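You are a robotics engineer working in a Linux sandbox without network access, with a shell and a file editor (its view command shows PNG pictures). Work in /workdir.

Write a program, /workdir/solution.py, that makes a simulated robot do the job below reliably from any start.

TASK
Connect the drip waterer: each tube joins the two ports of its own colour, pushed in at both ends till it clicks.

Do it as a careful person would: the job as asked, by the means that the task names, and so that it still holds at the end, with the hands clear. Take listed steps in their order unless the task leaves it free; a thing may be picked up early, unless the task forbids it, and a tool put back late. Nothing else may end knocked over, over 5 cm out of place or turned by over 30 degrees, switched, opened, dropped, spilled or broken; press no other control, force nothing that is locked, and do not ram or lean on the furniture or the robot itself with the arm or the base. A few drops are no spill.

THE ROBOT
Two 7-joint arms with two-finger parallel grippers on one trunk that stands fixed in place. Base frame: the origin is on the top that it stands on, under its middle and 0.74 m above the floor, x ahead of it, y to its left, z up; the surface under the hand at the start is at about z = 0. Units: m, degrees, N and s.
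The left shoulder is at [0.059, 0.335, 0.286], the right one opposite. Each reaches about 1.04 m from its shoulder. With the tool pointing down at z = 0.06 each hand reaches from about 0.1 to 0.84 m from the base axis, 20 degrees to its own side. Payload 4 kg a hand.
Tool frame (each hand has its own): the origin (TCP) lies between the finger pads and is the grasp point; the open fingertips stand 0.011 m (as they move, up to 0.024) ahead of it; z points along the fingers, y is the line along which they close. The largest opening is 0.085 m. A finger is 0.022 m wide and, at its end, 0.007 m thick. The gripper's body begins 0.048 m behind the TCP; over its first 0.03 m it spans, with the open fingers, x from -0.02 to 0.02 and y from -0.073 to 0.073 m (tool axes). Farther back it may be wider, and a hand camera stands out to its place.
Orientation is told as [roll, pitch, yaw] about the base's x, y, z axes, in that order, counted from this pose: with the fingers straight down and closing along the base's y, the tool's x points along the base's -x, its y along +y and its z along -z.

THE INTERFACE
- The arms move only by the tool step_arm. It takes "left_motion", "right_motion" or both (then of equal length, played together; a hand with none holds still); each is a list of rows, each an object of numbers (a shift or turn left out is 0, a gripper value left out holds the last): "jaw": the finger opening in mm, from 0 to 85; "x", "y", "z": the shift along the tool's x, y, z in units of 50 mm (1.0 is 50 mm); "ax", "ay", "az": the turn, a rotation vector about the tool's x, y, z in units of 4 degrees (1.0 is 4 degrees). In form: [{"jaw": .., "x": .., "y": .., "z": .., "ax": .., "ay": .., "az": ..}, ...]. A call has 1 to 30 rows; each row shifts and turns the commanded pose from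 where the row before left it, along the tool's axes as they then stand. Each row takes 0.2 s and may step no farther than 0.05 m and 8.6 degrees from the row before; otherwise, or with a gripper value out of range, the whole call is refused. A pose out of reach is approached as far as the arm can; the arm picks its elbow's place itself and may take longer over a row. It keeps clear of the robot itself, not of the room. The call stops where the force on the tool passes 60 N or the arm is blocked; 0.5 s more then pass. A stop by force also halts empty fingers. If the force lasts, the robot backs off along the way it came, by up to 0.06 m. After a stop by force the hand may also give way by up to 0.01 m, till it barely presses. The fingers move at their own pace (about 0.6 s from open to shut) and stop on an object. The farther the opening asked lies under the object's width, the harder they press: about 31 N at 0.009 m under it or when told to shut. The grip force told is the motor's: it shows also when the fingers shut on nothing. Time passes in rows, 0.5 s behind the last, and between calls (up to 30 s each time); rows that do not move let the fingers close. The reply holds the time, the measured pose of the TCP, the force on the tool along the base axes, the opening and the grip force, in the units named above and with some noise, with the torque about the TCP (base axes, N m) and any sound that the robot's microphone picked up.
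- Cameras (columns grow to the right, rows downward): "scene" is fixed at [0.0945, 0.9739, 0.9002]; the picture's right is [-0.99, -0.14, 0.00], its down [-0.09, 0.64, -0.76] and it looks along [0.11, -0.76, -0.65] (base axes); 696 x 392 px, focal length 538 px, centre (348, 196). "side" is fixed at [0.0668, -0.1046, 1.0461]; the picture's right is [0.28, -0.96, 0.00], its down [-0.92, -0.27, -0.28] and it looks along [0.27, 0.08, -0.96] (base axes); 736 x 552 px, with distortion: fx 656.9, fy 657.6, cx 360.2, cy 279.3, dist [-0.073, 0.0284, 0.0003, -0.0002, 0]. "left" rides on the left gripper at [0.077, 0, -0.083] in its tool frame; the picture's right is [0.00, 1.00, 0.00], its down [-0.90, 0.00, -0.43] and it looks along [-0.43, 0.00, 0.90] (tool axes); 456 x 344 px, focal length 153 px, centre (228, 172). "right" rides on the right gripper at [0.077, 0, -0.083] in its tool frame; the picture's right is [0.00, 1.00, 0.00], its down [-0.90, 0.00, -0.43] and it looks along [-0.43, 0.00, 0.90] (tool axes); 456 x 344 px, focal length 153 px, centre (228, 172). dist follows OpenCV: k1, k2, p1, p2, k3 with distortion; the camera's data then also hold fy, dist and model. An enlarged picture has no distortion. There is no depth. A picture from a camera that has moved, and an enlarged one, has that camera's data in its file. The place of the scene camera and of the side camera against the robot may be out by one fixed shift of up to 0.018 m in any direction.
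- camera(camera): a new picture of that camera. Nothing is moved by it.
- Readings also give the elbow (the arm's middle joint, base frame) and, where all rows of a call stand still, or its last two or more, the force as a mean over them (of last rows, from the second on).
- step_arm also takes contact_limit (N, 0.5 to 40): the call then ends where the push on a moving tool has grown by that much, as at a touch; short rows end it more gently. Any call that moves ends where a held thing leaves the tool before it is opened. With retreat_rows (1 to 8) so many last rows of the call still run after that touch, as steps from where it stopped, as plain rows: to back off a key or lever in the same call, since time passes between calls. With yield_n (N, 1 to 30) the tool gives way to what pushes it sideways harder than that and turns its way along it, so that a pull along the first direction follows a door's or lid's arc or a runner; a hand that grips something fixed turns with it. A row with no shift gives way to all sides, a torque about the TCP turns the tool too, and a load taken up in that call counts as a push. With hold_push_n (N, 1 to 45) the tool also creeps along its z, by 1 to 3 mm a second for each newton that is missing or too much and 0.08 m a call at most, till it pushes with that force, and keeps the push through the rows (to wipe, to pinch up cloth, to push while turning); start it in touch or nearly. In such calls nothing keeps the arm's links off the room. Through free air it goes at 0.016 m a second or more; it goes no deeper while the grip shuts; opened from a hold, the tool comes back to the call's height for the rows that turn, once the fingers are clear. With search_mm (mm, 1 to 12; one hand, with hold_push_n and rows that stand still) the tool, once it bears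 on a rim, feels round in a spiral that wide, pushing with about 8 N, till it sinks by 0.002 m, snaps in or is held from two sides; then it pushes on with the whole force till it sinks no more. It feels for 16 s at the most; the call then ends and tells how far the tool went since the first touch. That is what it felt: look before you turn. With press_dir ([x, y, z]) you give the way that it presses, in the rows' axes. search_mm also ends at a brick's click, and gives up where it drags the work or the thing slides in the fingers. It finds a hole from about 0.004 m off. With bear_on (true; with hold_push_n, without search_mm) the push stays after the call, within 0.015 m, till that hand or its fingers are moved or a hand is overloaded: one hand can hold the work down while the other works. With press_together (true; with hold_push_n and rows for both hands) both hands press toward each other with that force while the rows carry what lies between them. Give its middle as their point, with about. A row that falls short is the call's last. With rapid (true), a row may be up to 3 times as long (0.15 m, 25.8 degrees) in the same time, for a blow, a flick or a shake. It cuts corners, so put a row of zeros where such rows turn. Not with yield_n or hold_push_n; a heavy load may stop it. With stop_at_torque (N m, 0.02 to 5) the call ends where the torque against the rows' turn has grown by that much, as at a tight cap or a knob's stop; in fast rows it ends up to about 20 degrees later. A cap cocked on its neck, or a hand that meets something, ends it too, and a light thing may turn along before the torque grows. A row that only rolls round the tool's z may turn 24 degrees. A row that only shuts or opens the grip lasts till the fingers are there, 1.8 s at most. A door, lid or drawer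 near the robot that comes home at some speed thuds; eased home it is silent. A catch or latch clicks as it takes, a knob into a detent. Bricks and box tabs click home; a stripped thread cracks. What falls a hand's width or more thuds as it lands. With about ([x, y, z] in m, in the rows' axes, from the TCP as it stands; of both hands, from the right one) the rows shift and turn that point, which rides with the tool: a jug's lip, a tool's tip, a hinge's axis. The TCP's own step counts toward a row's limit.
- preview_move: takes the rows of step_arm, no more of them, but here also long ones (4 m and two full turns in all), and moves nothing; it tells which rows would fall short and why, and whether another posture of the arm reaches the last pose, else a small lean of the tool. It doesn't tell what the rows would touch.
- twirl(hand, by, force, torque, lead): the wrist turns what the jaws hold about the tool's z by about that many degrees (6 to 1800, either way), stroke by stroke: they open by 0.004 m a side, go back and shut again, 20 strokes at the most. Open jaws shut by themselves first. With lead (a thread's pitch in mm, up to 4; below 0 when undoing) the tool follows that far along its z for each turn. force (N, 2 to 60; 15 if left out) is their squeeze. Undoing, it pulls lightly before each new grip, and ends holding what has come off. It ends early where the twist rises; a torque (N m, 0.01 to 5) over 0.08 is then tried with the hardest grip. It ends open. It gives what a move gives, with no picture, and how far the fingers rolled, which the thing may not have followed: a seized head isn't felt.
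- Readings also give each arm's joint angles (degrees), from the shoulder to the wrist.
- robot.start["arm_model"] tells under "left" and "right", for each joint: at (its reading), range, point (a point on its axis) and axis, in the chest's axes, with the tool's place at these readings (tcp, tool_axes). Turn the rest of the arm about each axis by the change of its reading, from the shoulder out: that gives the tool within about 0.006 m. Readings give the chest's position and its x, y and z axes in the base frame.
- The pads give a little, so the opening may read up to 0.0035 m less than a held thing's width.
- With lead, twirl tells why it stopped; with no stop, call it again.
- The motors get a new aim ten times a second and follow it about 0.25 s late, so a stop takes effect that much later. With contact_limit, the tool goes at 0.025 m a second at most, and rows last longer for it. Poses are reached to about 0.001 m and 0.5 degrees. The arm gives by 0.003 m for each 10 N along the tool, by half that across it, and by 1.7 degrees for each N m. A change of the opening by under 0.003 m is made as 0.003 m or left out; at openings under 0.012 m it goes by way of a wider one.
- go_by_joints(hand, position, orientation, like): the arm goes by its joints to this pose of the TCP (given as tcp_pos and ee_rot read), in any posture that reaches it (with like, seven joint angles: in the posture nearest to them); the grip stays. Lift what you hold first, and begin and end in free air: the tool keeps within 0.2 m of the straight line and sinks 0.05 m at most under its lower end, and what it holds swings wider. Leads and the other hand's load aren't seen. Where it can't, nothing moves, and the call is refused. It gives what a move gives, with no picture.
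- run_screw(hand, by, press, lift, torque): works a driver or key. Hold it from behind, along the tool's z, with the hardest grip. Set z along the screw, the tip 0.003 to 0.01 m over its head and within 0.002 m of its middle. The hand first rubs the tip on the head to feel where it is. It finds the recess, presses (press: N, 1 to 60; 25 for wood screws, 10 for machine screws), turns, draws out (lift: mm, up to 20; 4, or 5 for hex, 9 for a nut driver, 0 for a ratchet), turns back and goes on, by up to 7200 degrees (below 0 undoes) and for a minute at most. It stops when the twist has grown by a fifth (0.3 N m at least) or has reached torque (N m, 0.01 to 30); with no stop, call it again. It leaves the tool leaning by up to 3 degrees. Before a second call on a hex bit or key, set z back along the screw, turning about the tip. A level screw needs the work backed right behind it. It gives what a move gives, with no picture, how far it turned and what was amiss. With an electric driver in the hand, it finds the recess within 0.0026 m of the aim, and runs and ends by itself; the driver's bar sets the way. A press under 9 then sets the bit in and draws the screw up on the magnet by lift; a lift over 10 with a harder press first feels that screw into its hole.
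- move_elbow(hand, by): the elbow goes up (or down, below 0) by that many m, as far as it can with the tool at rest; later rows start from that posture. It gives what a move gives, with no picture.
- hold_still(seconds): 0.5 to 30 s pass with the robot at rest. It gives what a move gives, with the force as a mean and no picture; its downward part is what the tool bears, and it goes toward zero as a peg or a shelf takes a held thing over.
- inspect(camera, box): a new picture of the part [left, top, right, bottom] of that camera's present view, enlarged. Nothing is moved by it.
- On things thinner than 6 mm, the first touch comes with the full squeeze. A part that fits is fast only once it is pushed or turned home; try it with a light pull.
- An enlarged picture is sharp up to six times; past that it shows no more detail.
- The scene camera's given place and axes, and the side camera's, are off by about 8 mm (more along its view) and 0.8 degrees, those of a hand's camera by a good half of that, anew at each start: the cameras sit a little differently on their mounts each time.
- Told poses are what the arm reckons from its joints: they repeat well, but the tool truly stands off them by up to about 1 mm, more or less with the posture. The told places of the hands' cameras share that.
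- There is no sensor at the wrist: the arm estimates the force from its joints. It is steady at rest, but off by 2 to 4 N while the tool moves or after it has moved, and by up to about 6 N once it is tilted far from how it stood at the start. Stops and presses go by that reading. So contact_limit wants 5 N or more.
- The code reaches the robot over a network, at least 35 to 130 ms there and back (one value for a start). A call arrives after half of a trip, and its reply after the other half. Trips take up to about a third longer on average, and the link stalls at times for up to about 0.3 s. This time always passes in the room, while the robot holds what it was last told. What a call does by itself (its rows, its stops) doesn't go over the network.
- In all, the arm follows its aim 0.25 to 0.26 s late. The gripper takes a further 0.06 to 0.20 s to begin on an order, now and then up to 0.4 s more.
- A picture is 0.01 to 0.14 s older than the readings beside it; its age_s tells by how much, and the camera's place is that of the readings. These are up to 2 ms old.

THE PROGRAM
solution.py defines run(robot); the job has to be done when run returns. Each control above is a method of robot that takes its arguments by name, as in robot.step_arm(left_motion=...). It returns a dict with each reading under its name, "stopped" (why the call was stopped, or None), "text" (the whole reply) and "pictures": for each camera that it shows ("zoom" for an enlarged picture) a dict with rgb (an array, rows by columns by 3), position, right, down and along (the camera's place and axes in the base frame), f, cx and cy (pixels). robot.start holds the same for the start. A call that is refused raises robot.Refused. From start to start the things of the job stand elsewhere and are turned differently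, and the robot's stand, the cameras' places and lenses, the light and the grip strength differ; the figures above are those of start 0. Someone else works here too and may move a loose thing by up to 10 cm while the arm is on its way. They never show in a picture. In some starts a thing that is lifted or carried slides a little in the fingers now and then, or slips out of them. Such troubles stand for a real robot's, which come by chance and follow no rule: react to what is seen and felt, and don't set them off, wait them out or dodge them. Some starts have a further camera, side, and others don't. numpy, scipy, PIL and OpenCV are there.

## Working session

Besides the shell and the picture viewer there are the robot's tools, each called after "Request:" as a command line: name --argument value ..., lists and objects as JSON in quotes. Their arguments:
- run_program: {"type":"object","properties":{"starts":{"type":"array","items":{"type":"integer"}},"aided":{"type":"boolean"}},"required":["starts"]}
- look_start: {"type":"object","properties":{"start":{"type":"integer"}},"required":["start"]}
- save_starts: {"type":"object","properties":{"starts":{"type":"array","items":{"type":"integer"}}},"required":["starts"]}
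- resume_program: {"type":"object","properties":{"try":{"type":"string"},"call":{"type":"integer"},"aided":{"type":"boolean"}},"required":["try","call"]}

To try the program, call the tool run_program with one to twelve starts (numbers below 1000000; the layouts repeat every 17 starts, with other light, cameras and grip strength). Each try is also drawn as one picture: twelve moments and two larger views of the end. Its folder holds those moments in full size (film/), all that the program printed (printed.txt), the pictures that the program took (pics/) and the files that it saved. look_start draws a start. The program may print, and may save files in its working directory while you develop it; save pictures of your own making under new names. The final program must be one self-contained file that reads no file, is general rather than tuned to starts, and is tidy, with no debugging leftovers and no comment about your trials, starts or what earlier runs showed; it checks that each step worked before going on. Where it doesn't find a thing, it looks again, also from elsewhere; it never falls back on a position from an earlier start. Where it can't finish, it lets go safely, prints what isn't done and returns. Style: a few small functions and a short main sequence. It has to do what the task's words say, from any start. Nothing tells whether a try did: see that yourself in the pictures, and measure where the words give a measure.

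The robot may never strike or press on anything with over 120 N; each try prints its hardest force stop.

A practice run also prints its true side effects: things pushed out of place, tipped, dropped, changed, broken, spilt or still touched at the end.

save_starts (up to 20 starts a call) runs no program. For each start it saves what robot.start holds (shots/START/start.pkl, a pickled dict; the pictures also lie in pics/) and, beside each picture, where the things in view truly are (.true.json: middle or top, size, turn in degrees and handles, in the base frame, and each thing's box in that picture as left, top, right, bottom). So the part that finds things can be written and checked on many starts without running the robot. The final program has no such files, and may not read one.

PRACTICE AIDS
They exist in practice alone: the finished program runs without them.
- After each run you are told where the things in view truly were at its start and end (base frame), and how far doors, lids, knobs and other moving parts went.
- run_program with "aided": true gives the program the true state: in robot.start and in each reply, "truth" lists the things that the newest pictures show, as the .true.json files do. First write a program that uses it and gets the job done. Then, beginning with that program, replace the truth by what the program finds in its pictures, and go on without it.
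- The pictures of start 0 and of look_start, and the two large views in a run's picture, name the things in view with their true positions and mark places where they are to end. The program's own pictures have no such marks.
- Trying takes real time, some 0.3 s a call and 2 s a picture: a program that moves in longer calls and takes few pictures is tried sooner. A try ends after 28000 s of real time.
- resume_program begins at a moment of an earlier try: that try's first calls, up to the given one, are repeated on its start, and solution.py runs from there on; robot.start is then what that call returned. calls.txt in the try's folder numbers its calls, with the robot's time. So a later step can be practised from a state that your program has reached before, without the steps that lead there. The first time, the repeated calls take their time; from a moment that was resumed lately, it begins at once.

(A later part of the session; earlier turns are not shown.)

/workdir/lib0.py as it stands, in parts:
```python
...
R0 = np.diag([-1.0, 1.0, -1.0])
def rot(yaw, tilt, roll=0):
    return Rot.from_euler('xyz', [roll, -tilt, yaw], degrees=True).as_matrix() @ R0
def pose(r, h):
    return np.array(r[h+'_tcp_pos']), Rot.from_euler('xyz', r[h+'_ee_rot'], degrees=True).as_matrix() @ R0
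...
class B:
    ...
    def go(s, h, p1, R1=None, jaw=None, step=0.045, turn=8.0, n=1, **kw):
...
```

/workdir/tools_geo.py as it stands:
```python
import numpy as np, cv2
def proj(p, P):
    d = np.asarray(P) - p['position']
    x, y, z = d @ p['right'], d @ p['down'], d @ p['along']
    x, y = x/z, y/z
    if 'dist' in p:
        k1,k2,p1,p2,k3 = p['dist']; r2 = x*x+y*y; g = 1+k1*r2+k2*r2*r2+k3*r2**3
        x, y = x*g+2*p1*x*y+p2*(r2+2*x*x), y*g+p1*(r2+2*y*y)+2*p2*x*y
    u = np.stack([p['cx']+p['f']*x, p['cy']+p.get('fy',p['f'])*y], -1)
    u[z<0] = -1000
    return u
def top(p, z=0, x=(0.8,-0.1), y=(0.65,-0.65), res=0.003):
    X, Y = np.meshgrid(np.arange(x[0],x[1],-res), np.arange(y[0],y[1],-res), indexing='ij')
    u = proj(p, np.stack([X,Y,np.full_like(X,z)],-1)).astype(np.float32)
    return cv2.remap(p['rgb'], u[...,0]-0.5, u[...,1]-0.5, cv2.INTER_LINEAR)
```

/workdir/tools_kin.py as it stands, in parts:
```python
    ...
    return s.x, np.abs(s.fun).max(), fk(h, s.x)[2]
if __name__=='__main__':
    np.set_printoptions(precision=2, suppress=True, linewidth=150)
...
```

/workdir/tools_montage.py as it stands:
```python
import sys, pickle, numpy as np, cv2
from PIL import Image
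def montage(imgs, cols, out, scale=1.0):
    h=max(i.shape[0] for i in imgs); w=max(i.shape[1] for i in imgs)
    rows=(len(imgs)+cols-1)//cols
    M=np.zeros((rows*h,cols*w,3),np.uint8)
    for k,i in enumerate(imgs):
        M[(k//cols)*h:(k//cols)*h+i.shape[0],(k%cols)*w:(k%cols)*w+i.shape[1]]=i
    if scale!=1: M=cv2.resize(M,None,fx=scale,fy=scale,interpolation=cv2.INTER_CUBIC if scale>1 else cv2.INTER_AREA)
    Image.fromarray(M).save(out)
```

```bash
cd /workdir; cat >> lib0.py <<'E'
    def settle(s, t=0.5):
        s.r = s.robot.hold_still(seconds=t)
    def pic(s, h, P=None, zoom=1):
        if P is None:
            return s.robot.camera(camera=h)['pictures'][h]
        p, R = pose(s.r, h)
        d = R.T @ (np.array(P) - p) - [0.077, 0, -0.083]
        z = d @ [-0.43, 0, 0.903]
        u, v = 228 + 153.1*d[1]/z, 172 + 153.1*(d @ [-0.903, 0, -0.43])/z
        w, hh = 228/zoom, 172/zoom
        u, v = np.clip(u, w, 456-w), np.clip(v, hh, 344-hh)
        return s.robot.inspect(camera=h, box=[int(round(a)) for a in (u-w, v-hh, u+w, v+hh)])['pictures']['zoom']
def rotr(yaw, tilt, roll=0):
    return (Rot.from_euler('z', yaw, degrees=True)*Rot.from_euler('x', roll, degrees=True)*Rot.from_euler('y', -tilt, degrees=True)).as_matrix() @ R0
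E
cat lib0.py > solution.py; cat >> solution.py <<'E'
def run(robot):
    b = B(robot)
    out = {}
    b.go('right', [0.36, -0.25, 0.3], rot(-20, 0))
    C = np.array([0.485, -0.06, 0.04])
    views = []
    for yaw, tilt, back, up in [(0,15,0.12,0.12),(0,30,0.08,0.08),(0,0,0.07,0.10),(-35,15,0.10,0.08),(35,15,0.10,0.08),(0,40,0.05,0.05)]:
        d = np.array([np.cos(np.radians(yaw)), np.sin(np.radians(yaw)), 0])
        b.go('left', C - back*d + [0,0,up], rot(yaw, tilt)); b.settle(1.0)
        views.append(('left', 'pump', b.pic('left', C, 2.4)))
    for name, C, yaw in [('can', [0.46,0.15,0.04], 0), ('lp', [0.47,0.3,0.04], 12)]:
        C = np.array(C)
        for dy in (0, 25):
            d = np.array([np.cos(np.radians(yaw+dy)), np.sin(np.radians(yaw+dy)), 0])
            b.go('left', C - 0.08*d + [0,0,0.09], rot(yaw+dy, 15)); b.settle(1.0)
            views.append(('left', name, b.pic('left', C, 2)))
    b.go('left', [0.33, 0.3, 0.25], rot(20, 0))
    C = np.array([0.485, -0.06, 0.04])
    for yaw, tilt, back, up in [(0,15,0.12,0.12),(0,30,0.08,0.08),(0,0,0.07,0.10),(-35,15,0.10,0.08),(35,15,0.10,0.08),(0,40,0.05,0.05)]:
        d = np.array([np.cos(np.radians(yaw)), np.sin(np.radians(yaw)), 0])
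        b.go('right', C - back*d + [0,0,up], rot(yaw, tilt)); b.settle(1.0)
        views.append(('right', 'pump', b.pic('right', C, 2.4)))
        print(b.r['right_elbow'])
    C = np.array([0.49, -0.30, 0.04])
    for yaw, roll in ((-20,0), (0,-15), (0, 0)):
        d = np.array([np.cos(np.radians(yaw)), np.sin(np.radians(yaw)), 0])
        b.go('right', C - 0.07*d + [0,0,0.07], rotr(yaw, 15, roll)); b.settle(1.0)
        views.append(('right', 'rp', b.pic('right', C, 2)))
        print(b.r['right_elbow'])
    robot.camera(camera='side'); robot.camera(camera='scene')
    print(robot.preview_move(right_motion=[{'az': -10}])['text'])
    pickle.dump(views, open('views.pkl','wb'))
E
```

```text
(no output)
```

Request:
run_program --starts '[0]'

```text
start 0: the program ran to its end; ended at 69 s after 62 calls; force stops 0; side effects: none; picture: runs/003_start0/film.png
truly, at the start (base frame, m): red tube middle [0.183, 0.018, 0.003]; red coupler middle [0.209, 0.297, 0.007], turned -7.0 degrees; red coupler middle [0.157, -0.26, 0.007], turned -8.0 degrees; blue tube middle [0.265, -0.01, 0.003]; blue coupler middle [0.286, 0.239, 0.007], turned -7.0 degrees; blue coupler middle [0.244, -0.258, 0.007], turned -7.0 degrees; green tube middle [0.349, -0.223, 0.004]; green coupler middle [0.324, -0.04, 0.007], turned 6.0 degrees; green coupler middle [0.375, -0.406, 0.007], turned 6.0 degrees; yellow tube middle [0.407, -0.216, 0.004]; yellow coupler middle [0.365, -0.068, 0.007], turned 15.0 degrees; yellow coupler middle [0.449, -0.365, 0.007], turned 15.0 degrees; white tube middle [0.346, 0.233, 0.004]; white coupler middle [0.293, 0.368, 0.007], turned 20.0 degrees; white coupler middle [0.398, 0.099, 0.007], turned 20.0 degrees; black velvet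 planter middle [0.537, 0.32, 0.077], turned -78.0 degrees
truly, at the end (base frame, m): red tube middle [0.183, 0.018, 0.003]; red coupler middle [0.209, 0.297, 0.007], turned -7.0 degrees; red coupler middle [0.157, -0.26, 0.007], turned -8.0 degrees; blue tube middle [0.265, -0.01, 0.003]; blue coupler middle [0.286, 0.239, 0.007], turned -7.0 degrees; blue coupler middle [0.244, -0.258, 0.007], turned -7.0 degrees; green tube middle [0.349, -0.223, 0.004]; green coupler middle [0.324, -0.04, 0.007], turned 6.0 degrees; green coupler middle [0.375, -0.406, 0.007], turned 6.0 degrees; yellow tube middle [0.407, -0.216, 0.004]; yellow coupler middle [0.365, -0.068, 0.007], turned 15.0 degrees; yellow coupler middle [0.449, -0.365, 0.007], turned 15.0 degrees; white tube middle [0.346, 0.233, 0.004]; white coupler middle [0.293, 0.368, 0.007], turned 20.0 degrees; white coupler middle [0.398, 0.099, 0.007], turned 20.0 degrees; silver dragon planter middle [0.557, -0.277, 0.077], turned -78.0 degrees
[-0.1, -15.5, -0.2] F [0.4, 0.1, 1.3] op 0.0851 0.0 q [11.6, 20.0, -31.2, 128.3, 44.2, 29.4, 101.9] stop None
go 0.7s t 26.6 left [0.3876, 0.1162, 0.1295] [0.1, -14.8, 25.5] F [1.2, 2.2, 0.8] op 0.0851 0.1 q [24.7, 25.0, -25.3, 118.2, 38.9, 41.4, 76.8] stop None
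go 0.8s t 29.7 left [0.3917, 0.2834, 0.1303] [0.1, -14.8, 11.8] F [1.7, -0.7, 0.9] op 0.0851 0.1 q [-10.7, 15.5, -29.1, 134.1, 38.4, 23.8, 117.3] stop None
go 0.7s t 32.7 left [0.4058, 0.2521, 0.1299] [-0.3, -14.9, 37.1] F [-0.5, 1.8, 1.4] op 0.0851 0.1 q [6.5, 19.3, -21.3, 126.8, 37.9, 33.8, 85.1] stop None
go 1.0s t 36.2 left [0.3303, 0.2992, 0.2495] [0.2, -0.2, 20.3] F [1.3, 1.9, -0.5] op 0.0851 0.1 q [-24.0, 0.0, -30.1, 118.0, 0.2, 61.9, 153.5] stop None
go 1.1s t 38.2 right [0.3652, -0.0588, 0.1599] [0.2, -15.0, 0.0] F [0.6, 1.0, -1.8] op 0.0851 0.0 q [19.7, 23.7, -39.8, 116.5, 41.5, 43.7, 93.8] stop None
[0.2178, -0.281, 0.6729]
go 0.6s t 41.2 right [0.4046, -0.061, 0.1202] [-0.1, -29.8, -0.2] F [0.9, 2.8, -0.1] op 0.0851 0.2 q [47.3, 26.1, -9.5, 125.8, 71.9, 30.0, 59.8] stop None
[0.188, -0.198, 0.6642]
go 0.9s t 44.5 right [0.4147, -0.0598, 0.1405] [0.1, -0.3, 0.3] F [1.5, -0.1, -1.3] op 0.0851 0.0 q [9.8, 36.2, -42.1, 100.1, 29.1, 54.8, 116.8] stop None
[0.3032, -0.2952, 0.627]
go 0.7s t 47.8 right [0.4038, -0.0025, 0.12] [0.0, -15.1, -35.2] F [0.0, 1.0, -0.3] op 0.0851 0.1 q [38.4, 36.7, -22.7, 98.2, 36.1, 54.0, 64.3] stop None
[0.2591, -0.18, 0.6249]
go 0.8s t 51.8 right [0.4028, -0.1167, 0.1198] [0.2, -15.3, 34.8] F [1.1, 1.1, -1.0] op 0.0851 0.0 q [-4.0, 28.5, -46.3, 124.5, 49.0, 27.3, 136.2] stop None
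[0.2549, -0.351, 0.658]
go 1.0s t 56.2 right [0.4348, -0.0605, 0.0896] [-0.1, -39.8, 0.1] F [0.9, 2.1, -0.9] op 0.0851 0.1 q [44.5, 36.4, -16.3, 129.6, 103.1, 42.8, 27.0] stop None
[0.2411, -0.1599, 0.6258]
go 1.0s t 59.9 right [0.4235, -0.2754, 0.1114] [0.1, -15.0, -19.9] F [1.8, 1.7, -1.3] op 0.0851 0.1 q [-17.1, 26.0, -42.4, 129.1, 57.7, 32.2, 89.3] stop None
[0.2309, -0.3889, 0.666]
go 0.6s t 62.9 right [0.42, -0.3007, 0.1094] [-15.6, -14.6, 3.9] F [2.8, 2.6, -0.9] op 0.0851 0.1 q [-10.6, 28.0, -41.3, 129.9, 66.5, 42.1, 99.1] stop None
[0.2489, -0.3719, 0.6592]
go 0.9s t 66.6 right [0.4202, -0.2967, 0.1112] [-0.7, -15.1, 1.0] F [0.8, 2.0, -0.3] op 0.0851 0.1 q [-27.3, 24.8, -44.2, 132.0, 57.0, 24.7, 117.4] stop stopped in row 2 (right hand): the arm was blocked (upper arm on something outside); the commanded pose is now the measured one
[0.2101, -0.416, 0.6699]
every row is in reach
```

```bash
cd /workdir; ls runs/003_start0; head -12 runs/003_start0/printed.txt | cut -c1-200; python3 -c "
from tools_montage import *
V=pickle.load(open('runs/003_start0/views.pkl','rb'))
montage([V[i][2]['rgb'] for i in (0,1,2,3,4,5,6,7,8,16,17,18)],4,'tmp/a.png')
"
```

```text
calls.txt
film
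film.png
pics
printed.txt
solution.py
views.pkl
go 0.7s t 1.3 right [0.3604, -0.2499, 0.3002] [-0.1, -0.1, -20.1] F [1.0, 1.3, -1.1] op 0.0851 0.2 q [-23.7, 3.4, -40.3, 105.3, 2.4, 72.1, 142.6] stop None
go 1.0s t 3.4 left [0.3651, -0.0598, 0.1596] [0.0, -15.0, -0.1] F [1.1, 1.5, 1.1] op 0.0851 0.1 q [41.3, 32.1, -27.7, 98.7, 36.5, 51.4, 92.6] stop None
go 0.5s t 6.3 left [0.4051, -0.0609, 0.1202] [0.0, -30.0, 0.2] F [0.9, 0.0, 0.3] op 0.0851 0.1 q [59.4, 34.7, -6.5, 106.5, 54.6, 38.5, 71.7] stop None
go 0.8s t 9.4 left [0.414, -0.0604, 0.1395] [0.1, -0.1, -0.3] F [-0.7, 1.3, 1.0] op 0.0851 0.0 q [28.8, 43.1, -33.7, 82.9, 25.6, 61.7, 112.8] stop None
go 0.8s t 12.7 left [0.4024, -0.0018, 0.1209] [-0.2, -15.0, -34.8] F [0.2, 0.6, 1.6] op 0.0851 0.0 q [19.5, 33.1, -37.3, 111.2, 44.3, 34.0, 129.5] stop None
go 1.3s t 16.7 left [0.4034, -0.1124, 0.1198] [0.0, -15.0, 31.7] F [0.7, 0.4, 1.9] op 0.0851 0.0 q [51.0, 45.5, -17.1, 78.1, 30.8, 62.7, 69.4] stop None
go 1.0s t 20.1 left [0.435, -0.0602, 0.0895] [0.0, -39.9, -0.1] F [0.4, 0.7, 1.0] op 0.0851 0.0 q [68.9, 41.1, 4.9, 110.1, 74.5, 33.9, 48.4] stop None
go 1.0s t 23.6 left [0.3801, 0.1504, 0.1298] [-0.1, -15.5, -0.2] F [0.4, 0.1, 1.3] op 0.0851 0.0 q [11.6, 20.0, -31.2, 128.3, 44.2, 29.4, 101.9] stop None
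go 0.7s t 26.6 left [0.3876, 0.1162, 0.1295] [0.1, -14.8, 25.5] F [1.2, 2.2, 0.8] op 0.0851 0.1 q [24.7, 25.0, -25.3, 118.2, 38.9, 41.4, 76.8] stop None
go 0.8s t 29.7 left [0.3917, 0.2834, 0.1303] [0.1, -14.8, 11.8] F [1.7, -0.7, 0.9] op 0.0851 0.1 q [-10.7, 15.5, -29.1, 134.1, 38.4, 23.8, 117.3] stop None
go 0.7s t 32.7 left [0.4058, 0.2521, 0.1299] [-0.3, -14.9, 37.1] F [-0.5, 1.8, 1.4] op 0.0851 0.1 q [6.5, 19.3, -21.3, 126.8, 37.9, 33.8, 85.1] stop None
go 1.0s t 36.2 left [0.3303, 0.2992, 0.2495] [0.2, -0.2, 20.3] F [1.3, 1.9, -0.5] op 0.0851 0.1 q [-24.0, 0.0, -30.1, 118.0, 0.2, 61.9, 153.5] stop None
```

View /workdir/tmp/a.png

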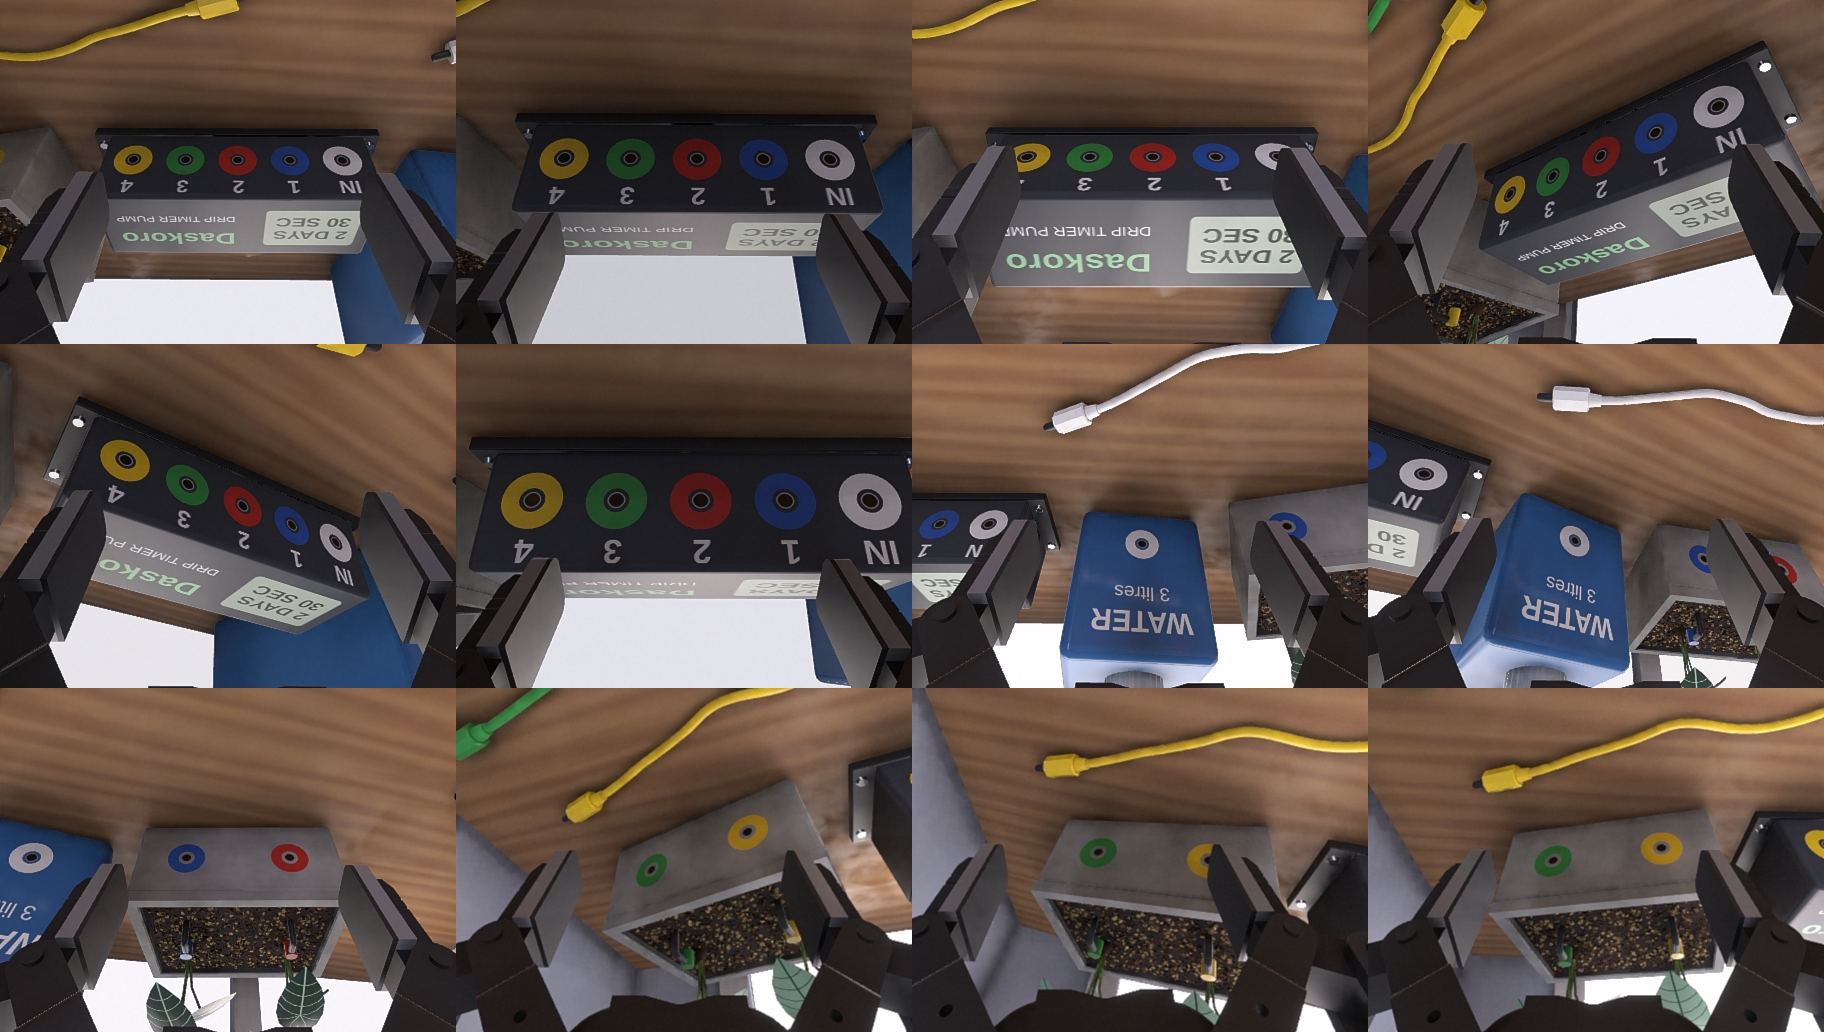

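```bash
cd /workdir; cat > t_ring.py <<'E'
from tools_montage import *
from tools_geo import *
from scipy.optimize import least_squares
from scipy.spatial.transform import Rotation as Rot
from scipy import ndimage as ni
np.set_printoptions(precision=4, suppress=True, linewidth=150)
V=pickle.load(open('runs/003_start0/views.pkl','rb'))
def corr(p, x):
    A=np.array([p['right'],p['down'],p['along']]).T
    A=Rot.from_matrix(A).as_matrix()
    q=dict(p); q['position']=p['position']+A@x[:3]
    B=A@Rot.from_rotvec(x[3:6]).as_matrix(); q['right'],q['down'],q['along']=B.T
    return q
def samp(p,u):
    im=p['rgb'].astype(float)
    return np.stack([ni.map_coordinates(im[...,k],[u[...,1]-0.5,u[...,0]-0.5],order=1,mode='nearest') for k in range(3)],-1)
def ringpts(c,yaw,r,n=48):
    a=np.linspace(0,2*np.pi,n,endpoint=False)
    d=np.cos(a)[:,None]*[-np.sin(yaw),np.cos(yaw),0]+np.sin(a)[:,None]*[0,0,1]
    return c+d[:,None]*np.array(r)[None,:,None]
def edges(p,c,yaw,r0,w=0.003):
    r=np.linspace(r0-w,r0+w,41)
    u=proj(p,ringpts(c,yaw,r)); I=samp(p,u)
    ref=np.median(samp(p,proj(p,ringpts(c,yaw,[0.0095]))),(0,1))
    d=np.linalg.norm(I-ref,axis=-1)
    g=ni.gaussian_filter1d(d,2,axis=1,order=1)*(1 if r0>0.0095 else -1)
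    k=g.argmax(1)
    return u[np.arange(len(k)),k]
def resid(p,u,c,yaw):
    d=p['along']+((u[:,0]-p['cx'])/p['f'])[:,None]*p['right']+((u[:,1]-p['cy'])/p['f'])[:,None]*p['down']
    n=np.array([np.cos(yaw),np.sin(yaw),0])
    X=p['position']+d*(((c-p['position'])@n)/(d@n))[:,None]
    return np.linalg.norm(X-c,axis=1)
def blobs(p):
    hsv=cv2.cvtColor(p['rgb'],cv2.COLOR_RGB2HSV).astype(int); H,S,Vv=hsv[...,0]*2,hsv[...,1],hsv[...,2]
    out={}
    for n,m in dict(g=(abs(H-130)<30)&(S>70),r=((H<12)|(H>345))&(S>130),b=(abs(H-228)<12)&(S>120),y=(abs(H-45)<10)&(S>150)).items():
        m=m&(Vv>40)
        lab,k=ni.label(m); best=None
        for i in range(1,k+1):
            b=lab==i
            if b.sum()<150: continue
            f=ni.binary_fill_holes(b); h=f&~b
            if h.sum()>0.08*b.sum(): yy,xx=np.nonzero(h); out[n]=np.array([xx.mean()+.5,yy.mean()+.5])
    return out
if __name__=='__main__':
  for hand in ('left','right'):
    W=[v[2] for v in V if v[0]==hand and v[1]=='pump']
    obs=[(i,'ygrb'.index(n),u) for i,p in enumerate(W) for n,u in blobs(p).items()]
    def f(x):
        return np.concatenate([proj(corr(W[i],x),x[6+3*j:9+3*j][None])[0]-u for i,j,u in obs])
    x0=np.r_[np.zeros(6),np.array([[0.485,-0.13+0.036*j,0.04] for j in range(4)]).ravel()]
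    s=least_squares(f,x0,loss='soft_l1',f_scale=0.5,x_scale=0.01)
    print(hand,len(obs),s.x[:3],np.degrees(s.x[3:6]),np.abs(s.fun).mean()); print(s.x[6:].reshape(-1,3))
    for p in W:
        q=corr(p,s.x)
        print([ (round(np.median(resid(q,edges(q,c,0,0.013),c,0))*1000,2),round(np.median(resid(q,edges(q,c,0,0.0055,0.0015),c,0))*1000,2)) for c in s.x[6:].reshape(-1,3)])
    print(s.fun.round(1))
E
python3 t_ring.py | sed 's/np.float64//g'
```

```text
left 23 [-0.0017  0.0011 -0.0032] [-0.3161 -0.2362 -0.3867] 5.1488522959149
[[ 0.4795 -0.1353  0.0365]
 [ 0.4792 -0.0951  0.0365]
 [ 0.4793 -0.0552  0.0364]
 [ 0.4793 -0.0153  0.0364]]
[((14.65), (5.95)), ((14.65), (5.8)), ((14.65), (5.84)), ((14.65), (5.8))]
[((14.65), (5.95)), ((14.65), (6.02)), ((14.65), (5.88)), ((14.5), (5.99))]
[((14.8), (5.8)), ((14.65), (5.95)), ((14.65), (5.8)), ((14.5), (5.99))]
[((14.8), (5.8)), ((14.65), (5.95)), ((14.65), (5.88)), ((14.5), (5.95))]
[((14.65), (5.95)), ((14.65), (5.95)), ((14.65), (5.8)), ((14.5), (5.95))]
[((14.65), (6.03)), ((14.5), (6.02)), ((14.5), (6.03)), ((14.5), (6.03))]
[   0.1    0.3    0.1    0.3  -80.1 -151.8    0.5   -0.     0.1   -0.2    0.    -0.     0.1    0.1   -0.2    0.1   -0.3    0.    -0.2   -0.    -0.1
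    0.2    0.    -0.1   -0.    -0.1    0.2   -0.2    0.1    0.1    0.1   -0.     0.1    0.1    0.1    0.3   -0.    -0.4   -0.     0.     0.    -0.1
    0.1    0.1   -0.     0.1]
right 23 [ 0.004  -0.0019 -0.0105] [-0.3241 -0.5258 -0.6014] 12.46031500636209
[[ 0.4796 -0.1349  0.0362]
 [ 0.4796 -0.0945  0.0357]
 [ 0.4795 -0.0541  0.0354]
 [ 0.55    0.0489  0.0041]]
[((14.95), (5.88)), ((14.8), (6.03)), ((14.95), (5.91)), ((12.85), (5.95))]
[((14.8), (5.88)), ((14.8), (5.95)), ((14.8), (5.88)), ((13.07), (5.2))]
[((14.95), (5.88)), ((14.87), (5.95)), ((14.95), (5.8)), ((12.62), (5.2))]
[((15.1), (5.88)), ((14.95), (6.1)), ((14.95), (5.95)), ((13.0), (5.72))]
[((14.8), (5.88)), ((14.8), (5.95)), ((14.88), (5.87)), ((13.68), (5.16))]
[((14.8), (5.99)), ((14.72), (6.1)), ((14.73), (6.02)), ((12.77), (5.5))]
[   0.6    0.2    0.6    0.1   -9.8 -100.2    0.4   -0.     0.4    0.1    0.5    0.   -93.    22.9    0.2    0.1   -0.2    0.1   -0.3    0.4   -1.
 -114.8   -0.    -0.1   -0.2    0.2  120.5  -10.6    0.1    0.1    0.1   -0.3    0.2   -0.3   -0.2   29.3   -0.    -0.2   -0.4    0.    -0.3   -0.2
   63.6    0.4   -0.3   -0. ]
```

```bash
cd /workdir; cat lib0.py > solution.py; cat >> solution.py <<'E'
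def run(robot):
    b = B(robot)
    h = 'left'
    def el(tag):
        print(tag, b.r['time'], b.r['left_tcp_pos'], b.r['left_ee_rot'], b.r['left_elbow'], b.r['left_joint angles'], b.r['stopped'])
    b.show = lambda *a: None
    b.go(h, [0.40, 0.28, 0.15], rot(10, 10)); el('nat')
    b.r = robot.go_by_joints(hand=h, position=[0.40, 0.28, 0.1], orientation=[0, -10, 10], like=[10, 20, 0, 130, 10, 20, 150]); el('gbj'); print(b.r['text'])
    for i in range(3):
        b.r = robot.step_arm(left_motion=[{}]*5); el('still')
    for i in range(4):
        b.r = robot.step_arm(left_motion=[{'z': 0.05}]*3); el('down')
    b.r = robot.move_elbow(hand=h, by=0.03); el('elbow up')
    for i in range(3):
        b.r = robot.step_arm(left_motion=[{'x': -0.05}]*3); el('fwd')
    b.r = robot.go_by_joints(hand=h, position=[0.40, 0.28, 0.1], orientation=[0, -10, 10], like=[10, 20, 0, 130, 10, 20, 150]); el('gbj')
    b.r = robot.step_arm(left_motion=[{'x': -0.05}]*6, contact_limit=10); el('contact')
    b.r = robot.step_arm(left_motion=[{}]*2, hold_push_n=5, press_dir=[1,0,0]); el('push'); print(b.r['text'])
    rng = np.random.default_rng(0); D = []
    b.go(h, [0.40, 0.28, 0.22], rot(10, 10)); el('nat')
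    for i in range(40):
        p = [rng.uniform(0.38,0.55), rng.uniform(0.15,0.38), 0.22]
        y, t, r = rng.uniform(-10,30), rng.uniform(0,20), rng.uniform(0,25)
        b.go(h, p, rotr(y, t, r), n=10); q1 = b.r['left_joint angles']
        b.r = robot.step_arm(left_motion=[{'z': 0.02}, {'z': -0.02}]*5); el('rnd %.0f %.0f %.0f' % (y, t, r))
        D.append((q1, b.r['left_joint angles']))
    pickle.dump(D, open('post.pkl','wb'))
E
```

```text
(no output)
```

Request:
run_program --starts '[5]'

```text
start 5: the program ran to its end; ended at 228 s after 97 calls; force stops 0; side effects: none; picture: runs/004_start5/film.png
truly, at the start (base frame, m): red tube middle [0.205, -0.037, 0.003]; red coupler middle [0.195, 0.243, 0.007], turned 0.0 degrees; red coupler middle [0.215, -0.316, 0.007], turned 0.0 degrees; blue tube middle [0.296, -0.095, 0.003]; blue coupler middle [0.317, 0.154, 0.007], turned -7.0 degrees; blue coupler middle [0.275, -0.344, 0.007], turned -7.0 degrees; green tube middle [0.418, -0.192, 0.004]; green coupler middle [0.428, -0.007, 0.007], turned -4.0 degrees; green coupler middle [0.41, -0.376, 0.007], turned -4.0 degrees; yellow tube middle [0.344, -0.208, 0.004]; yellow coupler middle [0.359, -0.055, 0.007], turned -7.0 degrees; yellow coupler middle [0.328, -0.362, 0.007], turned -7.0 degrees; white tube middle [0.404, 0.254, 0.004]; white coupler middle [0.372, 0.395, 0.007], turned 11.0 degrees; white coupler middle [0.434, 0.113, 0.007], turned 11.0 degrees; water canister middle [0.61, 0.143, 0.083], turned -91.0 degrees
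truly, at the end (base frame, m): red tube middle [0.205, -0.037, 0.003]; red coupler middle [0.195, 0.243, 0.007], turned 0.0 degrees; red coupler middle [0.215, -0.316, 0.007], turned 0.0 degrees; blue tube middle [0.296, -0.095, 0.003]; blue coupler middle [0.317, 0.154, 0.007], turned -7.0 degrees; blue coupler middle [0.275, -0.344, 0.007], turned -7.0 degrees; green tube middle [0.418, -0.192, 0.004]; green coupler middle [0.428, -0.007, 0.007], turned -4.0 degrees; green coupler middle [0.41, -0.376, 0.007], turned -4.0 degrees; yellow tube middle [0.344, -0.208, 0.004]; yellow coupler middle [0.359, -0.055, 0.007], turned -7.0 degrees; yellow coupler middle [0.328, -0.362, 0.007], turned -7.0 degrees; white tube middle [0.404, 0.254, 0.004]; white coupler middle [0.372, 0.395, 0.007], turned 11.0 degrees; white coupler middle [0.434, 0.113, 0.007], turned 11.0 degrees; water canister middle [0.61, 0.143, 0.083], turned -91.0 degrees
1, -9.0, 87.8, 17.0, 77.8, 124.6] None
rnd 19 0 19 140.1 [0.4842, 0.1567, 0.22] [18.7, -0.6, 18.7] [0.283, 0.2402, 0.631] [23.3, 35.0, -12.3, 78.0, 18.7, 83.1, 122.0] None
rnd -7 17 2 145.7 [0.4678, 0.3637, 0.221] [1.6, -16.5, -7.8] [0.129, 0.4709, 0.6769] [-60.4, 22.6, -69.7, 115.1, 32.5, 43.7, 161.6] None
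rnd 29 11 6 150.8 [0.4384, 0.2493, 0.2192] [6.8, -11.4, 27.0] [0.2061, 0.3798, 0.677] [-15.9, 22.1, -50.8, 107.5, 34.4, 63.0, 102.2] None
rnd -1 2 7 155.9 [0.4208, 0.3538, 0.2199] [7.2, -2.6, -1.2] [0.1621, 0.4419, 0.6779] [-44.5, 21.8, -61.3, 110.3, 30.7, 61.6, 150.6] None
rnd 22 11 7 161.1 [0.4798, 0.2776, 0.2195] [7.5, -11.0, 20.7] [0.2249, 0.3961, 0.6682] [-19.3, 25.5, -49.6, 102.9, 36.7, 63.3, 113.6] None
rnd 15 19 9 166.2 [0.4499, 0.3385, 0.2197] [9.5, -18.7, 12.2] [0.1419, 0.3902, 0.6939] [-31.7, 14.6, -51.4, 117.9, 40.4, 48.3, 122.2] None
rnd 24 3 10 171.3 [0.4739, 0.2867, 0.2196] [10.6, -3.2, 23.3] [0.2531, 0.4021, 0.6531] [-18.4, 30.0, -48.2, 95.7, 32.6, 73.1, 117.2] None
rnd 23 8 21 176.4 [0.5346, 0.1597, 0.2209] [20.7, -7.6, 20.1] [0.3472, 0.2811, 0.59] [11.0, 44.3, -40.2, 70.9, 41.6, 91.8, 106.5] None
rnd -7 13 7 181.5 [0.3817, 0.2343, 0.22] [7.0, -13.2, -8.5] [0.114, 0.376, 0.701] [-33.4, 10.4, -66.6, 121.9, 29.1, 48.1, 137.1] None
rnd -5 17 1 186.6 [0.4993, 0.367, 0.2197] [1.8, -17.3, -5.4] [0.1539, 0.4661, 0.6729] [-52.4, 23.8, -61.8, 111.2, 33.3, 43.4, 159.3] None
rnd 10 20 19 191.8 [0.4449, 0.2489, 0.2205] [20.3, -18.1, 2.8] [0.2129, 0.349, 0.6768] [-4.1, 22.1, -48.1, 112.0, 48.7, 65.6, 105.6] None
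rnd 25 18 13 197.0 [0.4321, 0.2119, 0.2196] [13.4, -17.5, 20.3] [0.225, 0.336, 0.673] [0.3, 23.7, -46.4, 107.1, 41.7, 68.4, 92.4] None
rnd 3 4 22 202.1 [0.4379, 0.3789, 0.22] [21.8, -3.2, 1.5] [0.2019, 0.4089, 0.674] [-26.5, 23.4, -49.2, 108.5, 42.2, 68.7, 136.3] None
rnd 28 19 19 207.2 [0.5178, 0.3035, 0.2201] [19.9, -17.7, 22.2] [0.273, 0.3601, 0.648] [-6.1, 31.2, -40.4, 96.2, 47.7, 73.8, 103.5] None
rnd -4 13 18 212.3 [0.5265, 0.2069, 0.2196] [18.3, -12.7, -8.7] [0.285, 0.3541, 0.641] [-4.2, 33.2, -50.2, 95.9, 50.9, 70.4, 123.8] None
rnd 26 11 14 217.5 [0.4084, 0.2407, 0.2206] [14.7, -11.0, 23.7] [0.2171, 0.3551, 0.6751] [-6.5, 22.9, -47.9, 106.9, 35.0, 70.7, 98.8] None
rnd 11 2 25 222.7 [0.4124, 0.2712, 0.2203] [24.3, -1.5, 10.4] [0.2591, 0.3598, 0.656] [-6.5, 29.1, -48.2, 101.7, 37.6, 81.5, 114.4] None
rnd 21 20 15 228.0 [0.4773, 0.1512, 0.2187] [15.6, -18.9, 15.6] [0.282, 0.297, 0.6418] [10.3, 32.8, -44.8, 95.0, 47.2, 76.1, 91.6] None
```

```bash
cd /workdir; grep -v '^right\|^chest\|^left_\|^time' runs/004_start5/printed.txt | head -42 | cut -c1-200
```

```text
nat 1.8 [0.3999, 0.2804, 0.1503] [-0.2, -9.6, 10.0] [0.157, 0.34, 0.695] [-2.6, 13.6, -16.2, 126.8, 14.0, 31.9, 145.8] None
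gbj 3.1 [0.4004, 0.2798, 0.0998] [-0.1, -10.0, 9.9] [0.2031, 0.312, 0.681] [9.2, 20.1, -2.6, 131.5, 13.2, 19.6, 146.4] None
still 4.7 [0.4004, 0.2798, 0.0997] [-0.1, -10.0, 10.0] [0.2031, 0.312, 0.681] [9.3, 20.1, -2.5, 131.5, 13.3, 19.6, 146.3] None
still 6.2 [0.4004, 0.2798, 0.0997] [-0.1, -10.0, 10.0] [0.2031, 0.312, 0.681] [9.3, 20.1, -2.5, 131.5, 13.3, 19.6, 146.3] None
still 7.8 [0.4003, 0.2798, 0.0997] [-0.1, -10.0, 10.0] [0.2031, 0.312, 0.681] [9.3, 20.1, -2.5, 131.5, 13.3, 19.6, 146.3] None
down 8.9 [0.4007, 0.28, 0.0924] [-0.1, -9.9, 10.0] [0.211, 0.3101, 0.6781] [9.7, 21.3, -2.0, 131.9, 13.9, 17.9, 145.7] None
down 10.1 [0.4024, 0.2801, 0.0855] [-0.1, -10.0, 10.0] [0.2199, 0.3069, 0.6741] [10.1, 22.5, -1.4, 132.1, 14.4, 16.4, 145.2] None
down 11.3 [0.4037, 0.279, 0.0814] [-0.8, -10.3, 9.8] [0.224, 0.3091, 0.6728] [9.1, 23.2, -2.0, 132.7, 14.5, 14.6, 145.6] None
down 12.4 [0.4051, 0.2765, 0.0792] [-1.8, -10.8, 9.3] [0.2269, 0.313, 0.672] [7.7, 23.6, -3.2, 133.3, 14.6, 12.8, 146.3] None
elbow up 13.3 [0.4051, 0.2765, 0.0791] [-1.9, -10.8, 9.3] [0.2269, 0.313, 0.672] [7.6, 23.6, -3.3, 133.3, 14.6, 12.7, 146.4] None
fwd 14.4 [0.4058, 0.2766, 0.0795] [-1.8, -10.2, 8.5] [0.229, 0.317, 0.6711] [6.1, 23.8, -4.7, 132.5, 14.5, 13.9, 147.6] None
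fwd 15.6 [0.4123, 0.2791, 0.0804] [-1.6, -9.8, 8.3] [0.2319, 0.3209, 0.67] [4.8, 24.2, -5.6, 131.0, 14.3, 15.5, 148.6] None
fwd 16.8 [0.4197, 0.2801, 0.0809] [-1.6, -9.5, 8.4] [0.236, 0.3227, 0.668] [4.0, 24.8, -6.3, 129.4, 14.0, 16.9, 149.1] None
gbj 17.8 [0.4002, 0.28, 0.0998] [-0.2, -10.0, 10.0] [0.2041, 0.3149, 0.6811] [8.2, 20.1, -3.7, 131.6, 14.6, 19.5, 145.0] None
contact 19.6 [0.4149, 0.2828, 0.1026] [-0.1, -10.0, 10.0] [0.2101, 0.318, 0.6791] [6.5, 20.9, -4.7, 129.0, 14.1, 21.3, 146.5] None
push 20.5 [0.4096, 0.2813, 0.1022] [-0.1, -10.0, 10.0] [0.2069, 0.317, 0.68] [7.1, 20.6, -4.5, 129.8, 14.4, 20.9, 145.8] None
left joints allow a turn about the tool's z of: [90.0, -360.0]
nat 21.7 [0.3999, 0.2805, 0.2195] [-0.1, -10.1, 10.0] [0.0971, 0.3351, 0.705] [1.3, 5.2, -10.7, 120.0, 6.4, 45.6, 154.0] None
rnd -8 0 20 26.8 [0.4887, 0.212, 0.2193] [20.5, -0.2, -8.4] [0.2461, 0.2651, 0.658] [20.8, 28.1, -11.7, 90.9, 25.7, 71.8, 146.6] None
rnd 19 11 23 31.9 [0.5358, 0.2899, 0.2199] [23.6, -9.8, 14.7] [0.266, 0.2681, 0.647] [18.2, 30.8, -3.5, 87.4, 28.0, 71.1, 130.6] None
rnd 24 1 18 37.1 [0.5183, 0.1502, 0.2194] [18.3, -0.8, 24.2] [0.3029, 0.221, 0.612] [25.3, 39.4, -6.1, 69.1, 14.9, 86.6, 122.2] None
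rnd 12 6 11 42.2 [0.41, 0.348, 0.2199] [10.8, -5.8, 10.7] [0.1349, 0.334, 0.7001] [1.1, 10.4, -7.4, 114.0, 16.5, 54.8, 151.0] None
rnd 17 13 15 47.4 [0.3847, 0.1791, 0.2201] [15.7, -12.6, 13.4] [0.166, 0.274, 0.6889] [30.4, 16.7, -13.6, 108.4, 25.3, 64.6, 108.3] None
rnd 29 14 16 52.5 [0.4459, 0.3796, 0.22] [16.7, -13.2, 25.1] [0.1721, 0.3221, 0.6909] [6.6, 15.5, -3.1, 110.0, 26.6, 56.6, 128.1] None
rnd -5 14 13 57.6 [0.4974, 0.2393, 0.2196] [13.3, -14.0, -7.8] [0.188, 0.3089, 0.686] [11.8, 18.2, -14.3, 106.2, 28.1, 50.1, 144.0] None
rnd 26 19 9 62.7 [0.4322, 0.2616, 0.2201] [9.7, -18.5, 22.2] [0.1461, 0.3072, 0.6969] [18.6, 12.4, -9.6, 114.5, 28.8, 52.6, 110.6] None
rnd 14 7 10 68.0 [0.4776, 0.224, 0.2199] [9.9, -6.8, 12.8] [0.213, 0.295, 0.6762] [14.8, 22.1, -10.8, 97.7, 18.2, 62.6, 133.0] None
rnd 15 2 21 73.4 [0.531, 0.2023, 0.2202] [20.7, -1.5, 14.3] [0.2991, 0.2451, 0.622] [20.8, 37.1, -8.6, 74.3, 21.4, 83.0, 131.9] None
rnd 25 1 8 78.6 [0.5142, 0.2051, 0.2205] [8.5, -0.9, 25.0] [0.2681, 0.2869, 0.649] [13.2, 30.5, -10.2, 83.1, 12.1, 73.0, 128.5] None
rnd 22 5 1 83.7 [0.4054, 0.2532, 0.219] [1.3, -4.6, 22.0] [0.1379, 0.3289, 0.699] [4.5, 10.9, -13.1, 112.6, 7.9, 54.3, 136.2] None
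rnd -6 12 7 88.8 [0.4487, 0.1953, 0.2203] [7.8, -11.4, -8.0] [0.1671, 0.3129, 0.6931] [12.3, 15.1, -18.6, 108.9, 21.2, 50.9, 144.6] None
rnd 28 7 3 93.9 [0.4941, 0.1961, 0.2202] [2.6, -7.4, 27.3] [0.219, 0.2939, 0.674] [14.8, 22.9, -10.1, 95.5, 13.1, 59.9, 122.1] None
rnd 8 19 12 99.1 [0.4867, 0.3636, 0.2203] [13.2, -18.9, 3.3] [0.1491, 0.3338, 0.6969] [0.7, 12.3, -7.5, 115.4, 29.0, 40.0, 146.3] None
rnd 30 19 12 104.2 [0.452, 0.293, 0.2194] [12.3, -18.3, 26.0] [0.1682, 0.305, 0.6919] [16.0, 15.4, -7.6, 110.9, 29.5, 55.3, 111.3] None
rnd 11 16 10 109.4 [0.5092, 0.2638, 0.2205] [10.7, -15.7, 8.3] [0.198, 0.3099, 0.683] [10.3, 19.5, -12.1, 103.7, 27.1, 52.0, 132.9] None
rnd 27 2 18 114.5 [0.5049, 0.3133, 0.2195] [18.1, -2.1, 26.6] [0.268, 0.3051, 0.651] [8.3, 29.9, -6.5, 86.3, 18.8, 75.4, 132.1] None
rnd -9 17 25 119.6 [0.5381, 0.3727, 0.2202] [25.3, -15.6, -16.5] [0.191, 0.33, 0.686] [2.3, 18.2, -9.1, 110.7, 42.4, 41.2, 152.3] None
rnd 29 18 21 124.7 [0.5418, 0.1841, 0.22] [21.9, -16.7, 22.1] [0.279, 0.2161, 0.6269] [28.9, 36.0, -5.7, 79.0, 29.6, 77.3, 111.1] None
rnd 22 18 7 129.9 [0.4615, 0.2037, 0.2189] [6.9, -18.5, 20.1] [0.1729, 0.2881, 0.689] [23.1, 16.9, -9.9, 108.1, 27.7, 52.8, 109.8] None
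rnd 27 1 18 135.0 [0.4718, 0.2516, 0.2202] [18.3, -0.7, 26.9] [0.2591, 0.2851, 0.6539] [14.2, 29.1, -9.0, 87.8, 17.0, 77.8, 124.6] None
rnd 19 0 19 140.1 [0.4842, 0.1567, 0.22] [18.7, -0.6, 18.7] [0.283, 0.2402, 0.631] [23.3, 35.0, -12.3, 78.0, 18.7, 83.1, 122.0] None
rnd -7 17 2 145.7 [0.4678, 0.3637, 0.221] [1.6, -16.5, -7.8] [0.129, 0.4709, 0.6769] [-60.4, 22.6, -69.7, 115.1, 32.5, 43.7, 161.6] None
```

```bash
cd /workdir; cat > t_col.py <<'E'
from tools_montage import *
from tools_geo import *
import json, collections
D=collections.defaultdict(list)
for s in range(17):
    S=pickle.load(open(f'shots/{s}/start.pkl','rb'))
    for c in ('left','right'):
        p=S['pictures'][c]; im=p['rgb']
        hsv=cv2.cvtColor(im.astype(np.float32)/255,cv2.COLOR_RGB2HSV)
        for t in json.load(open(f'shots/{s}/pics/000_{c}.true.json'))['things']:
            if 'coupler' not in t['name']: continue
            l,tp,r,b=t['box']
            if r-l<12 or tp<2 or l<2 or r>453 or b>190: continue
            u,v=(l+r)//2,(tp+b)//2
            D[t['name']].append(np.median(hsv[v-1:v+2,u-1:u+2].reshape(-1,3),0))
            D['table'].append(hsv[min(b+6,343),u])
for k,v in D.items():
    v=np.array(v)
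    if 'red' in k: v[:,0]=(v[:,0]+180)%360-180
    print(k,len(v)); print(np.percentile(v,[0,5,50,95,100],axis=0).T.round(2))
print([ (s,pickle.load(open(f'shots/{s}/start.pkl','rb'))['right_elbow'][1]) for s in range(17)])
L=[pickle.load(open(f'shots/{s}/start.pkl','rb'))['pictures'][c]['rgb'][:260] for s in (1,2,6,7,12,16) for c in ('right','left')]
montage(L,4,'tmp/a.png')
E
python3 t_col.py
```

```text
Traceback (most recent call last):
  File "/workdir/t_col.py", line 12, in <module>
    l,tp,r,b=t['box']
             ~^^^^^^^
KeyError: 'box'
```

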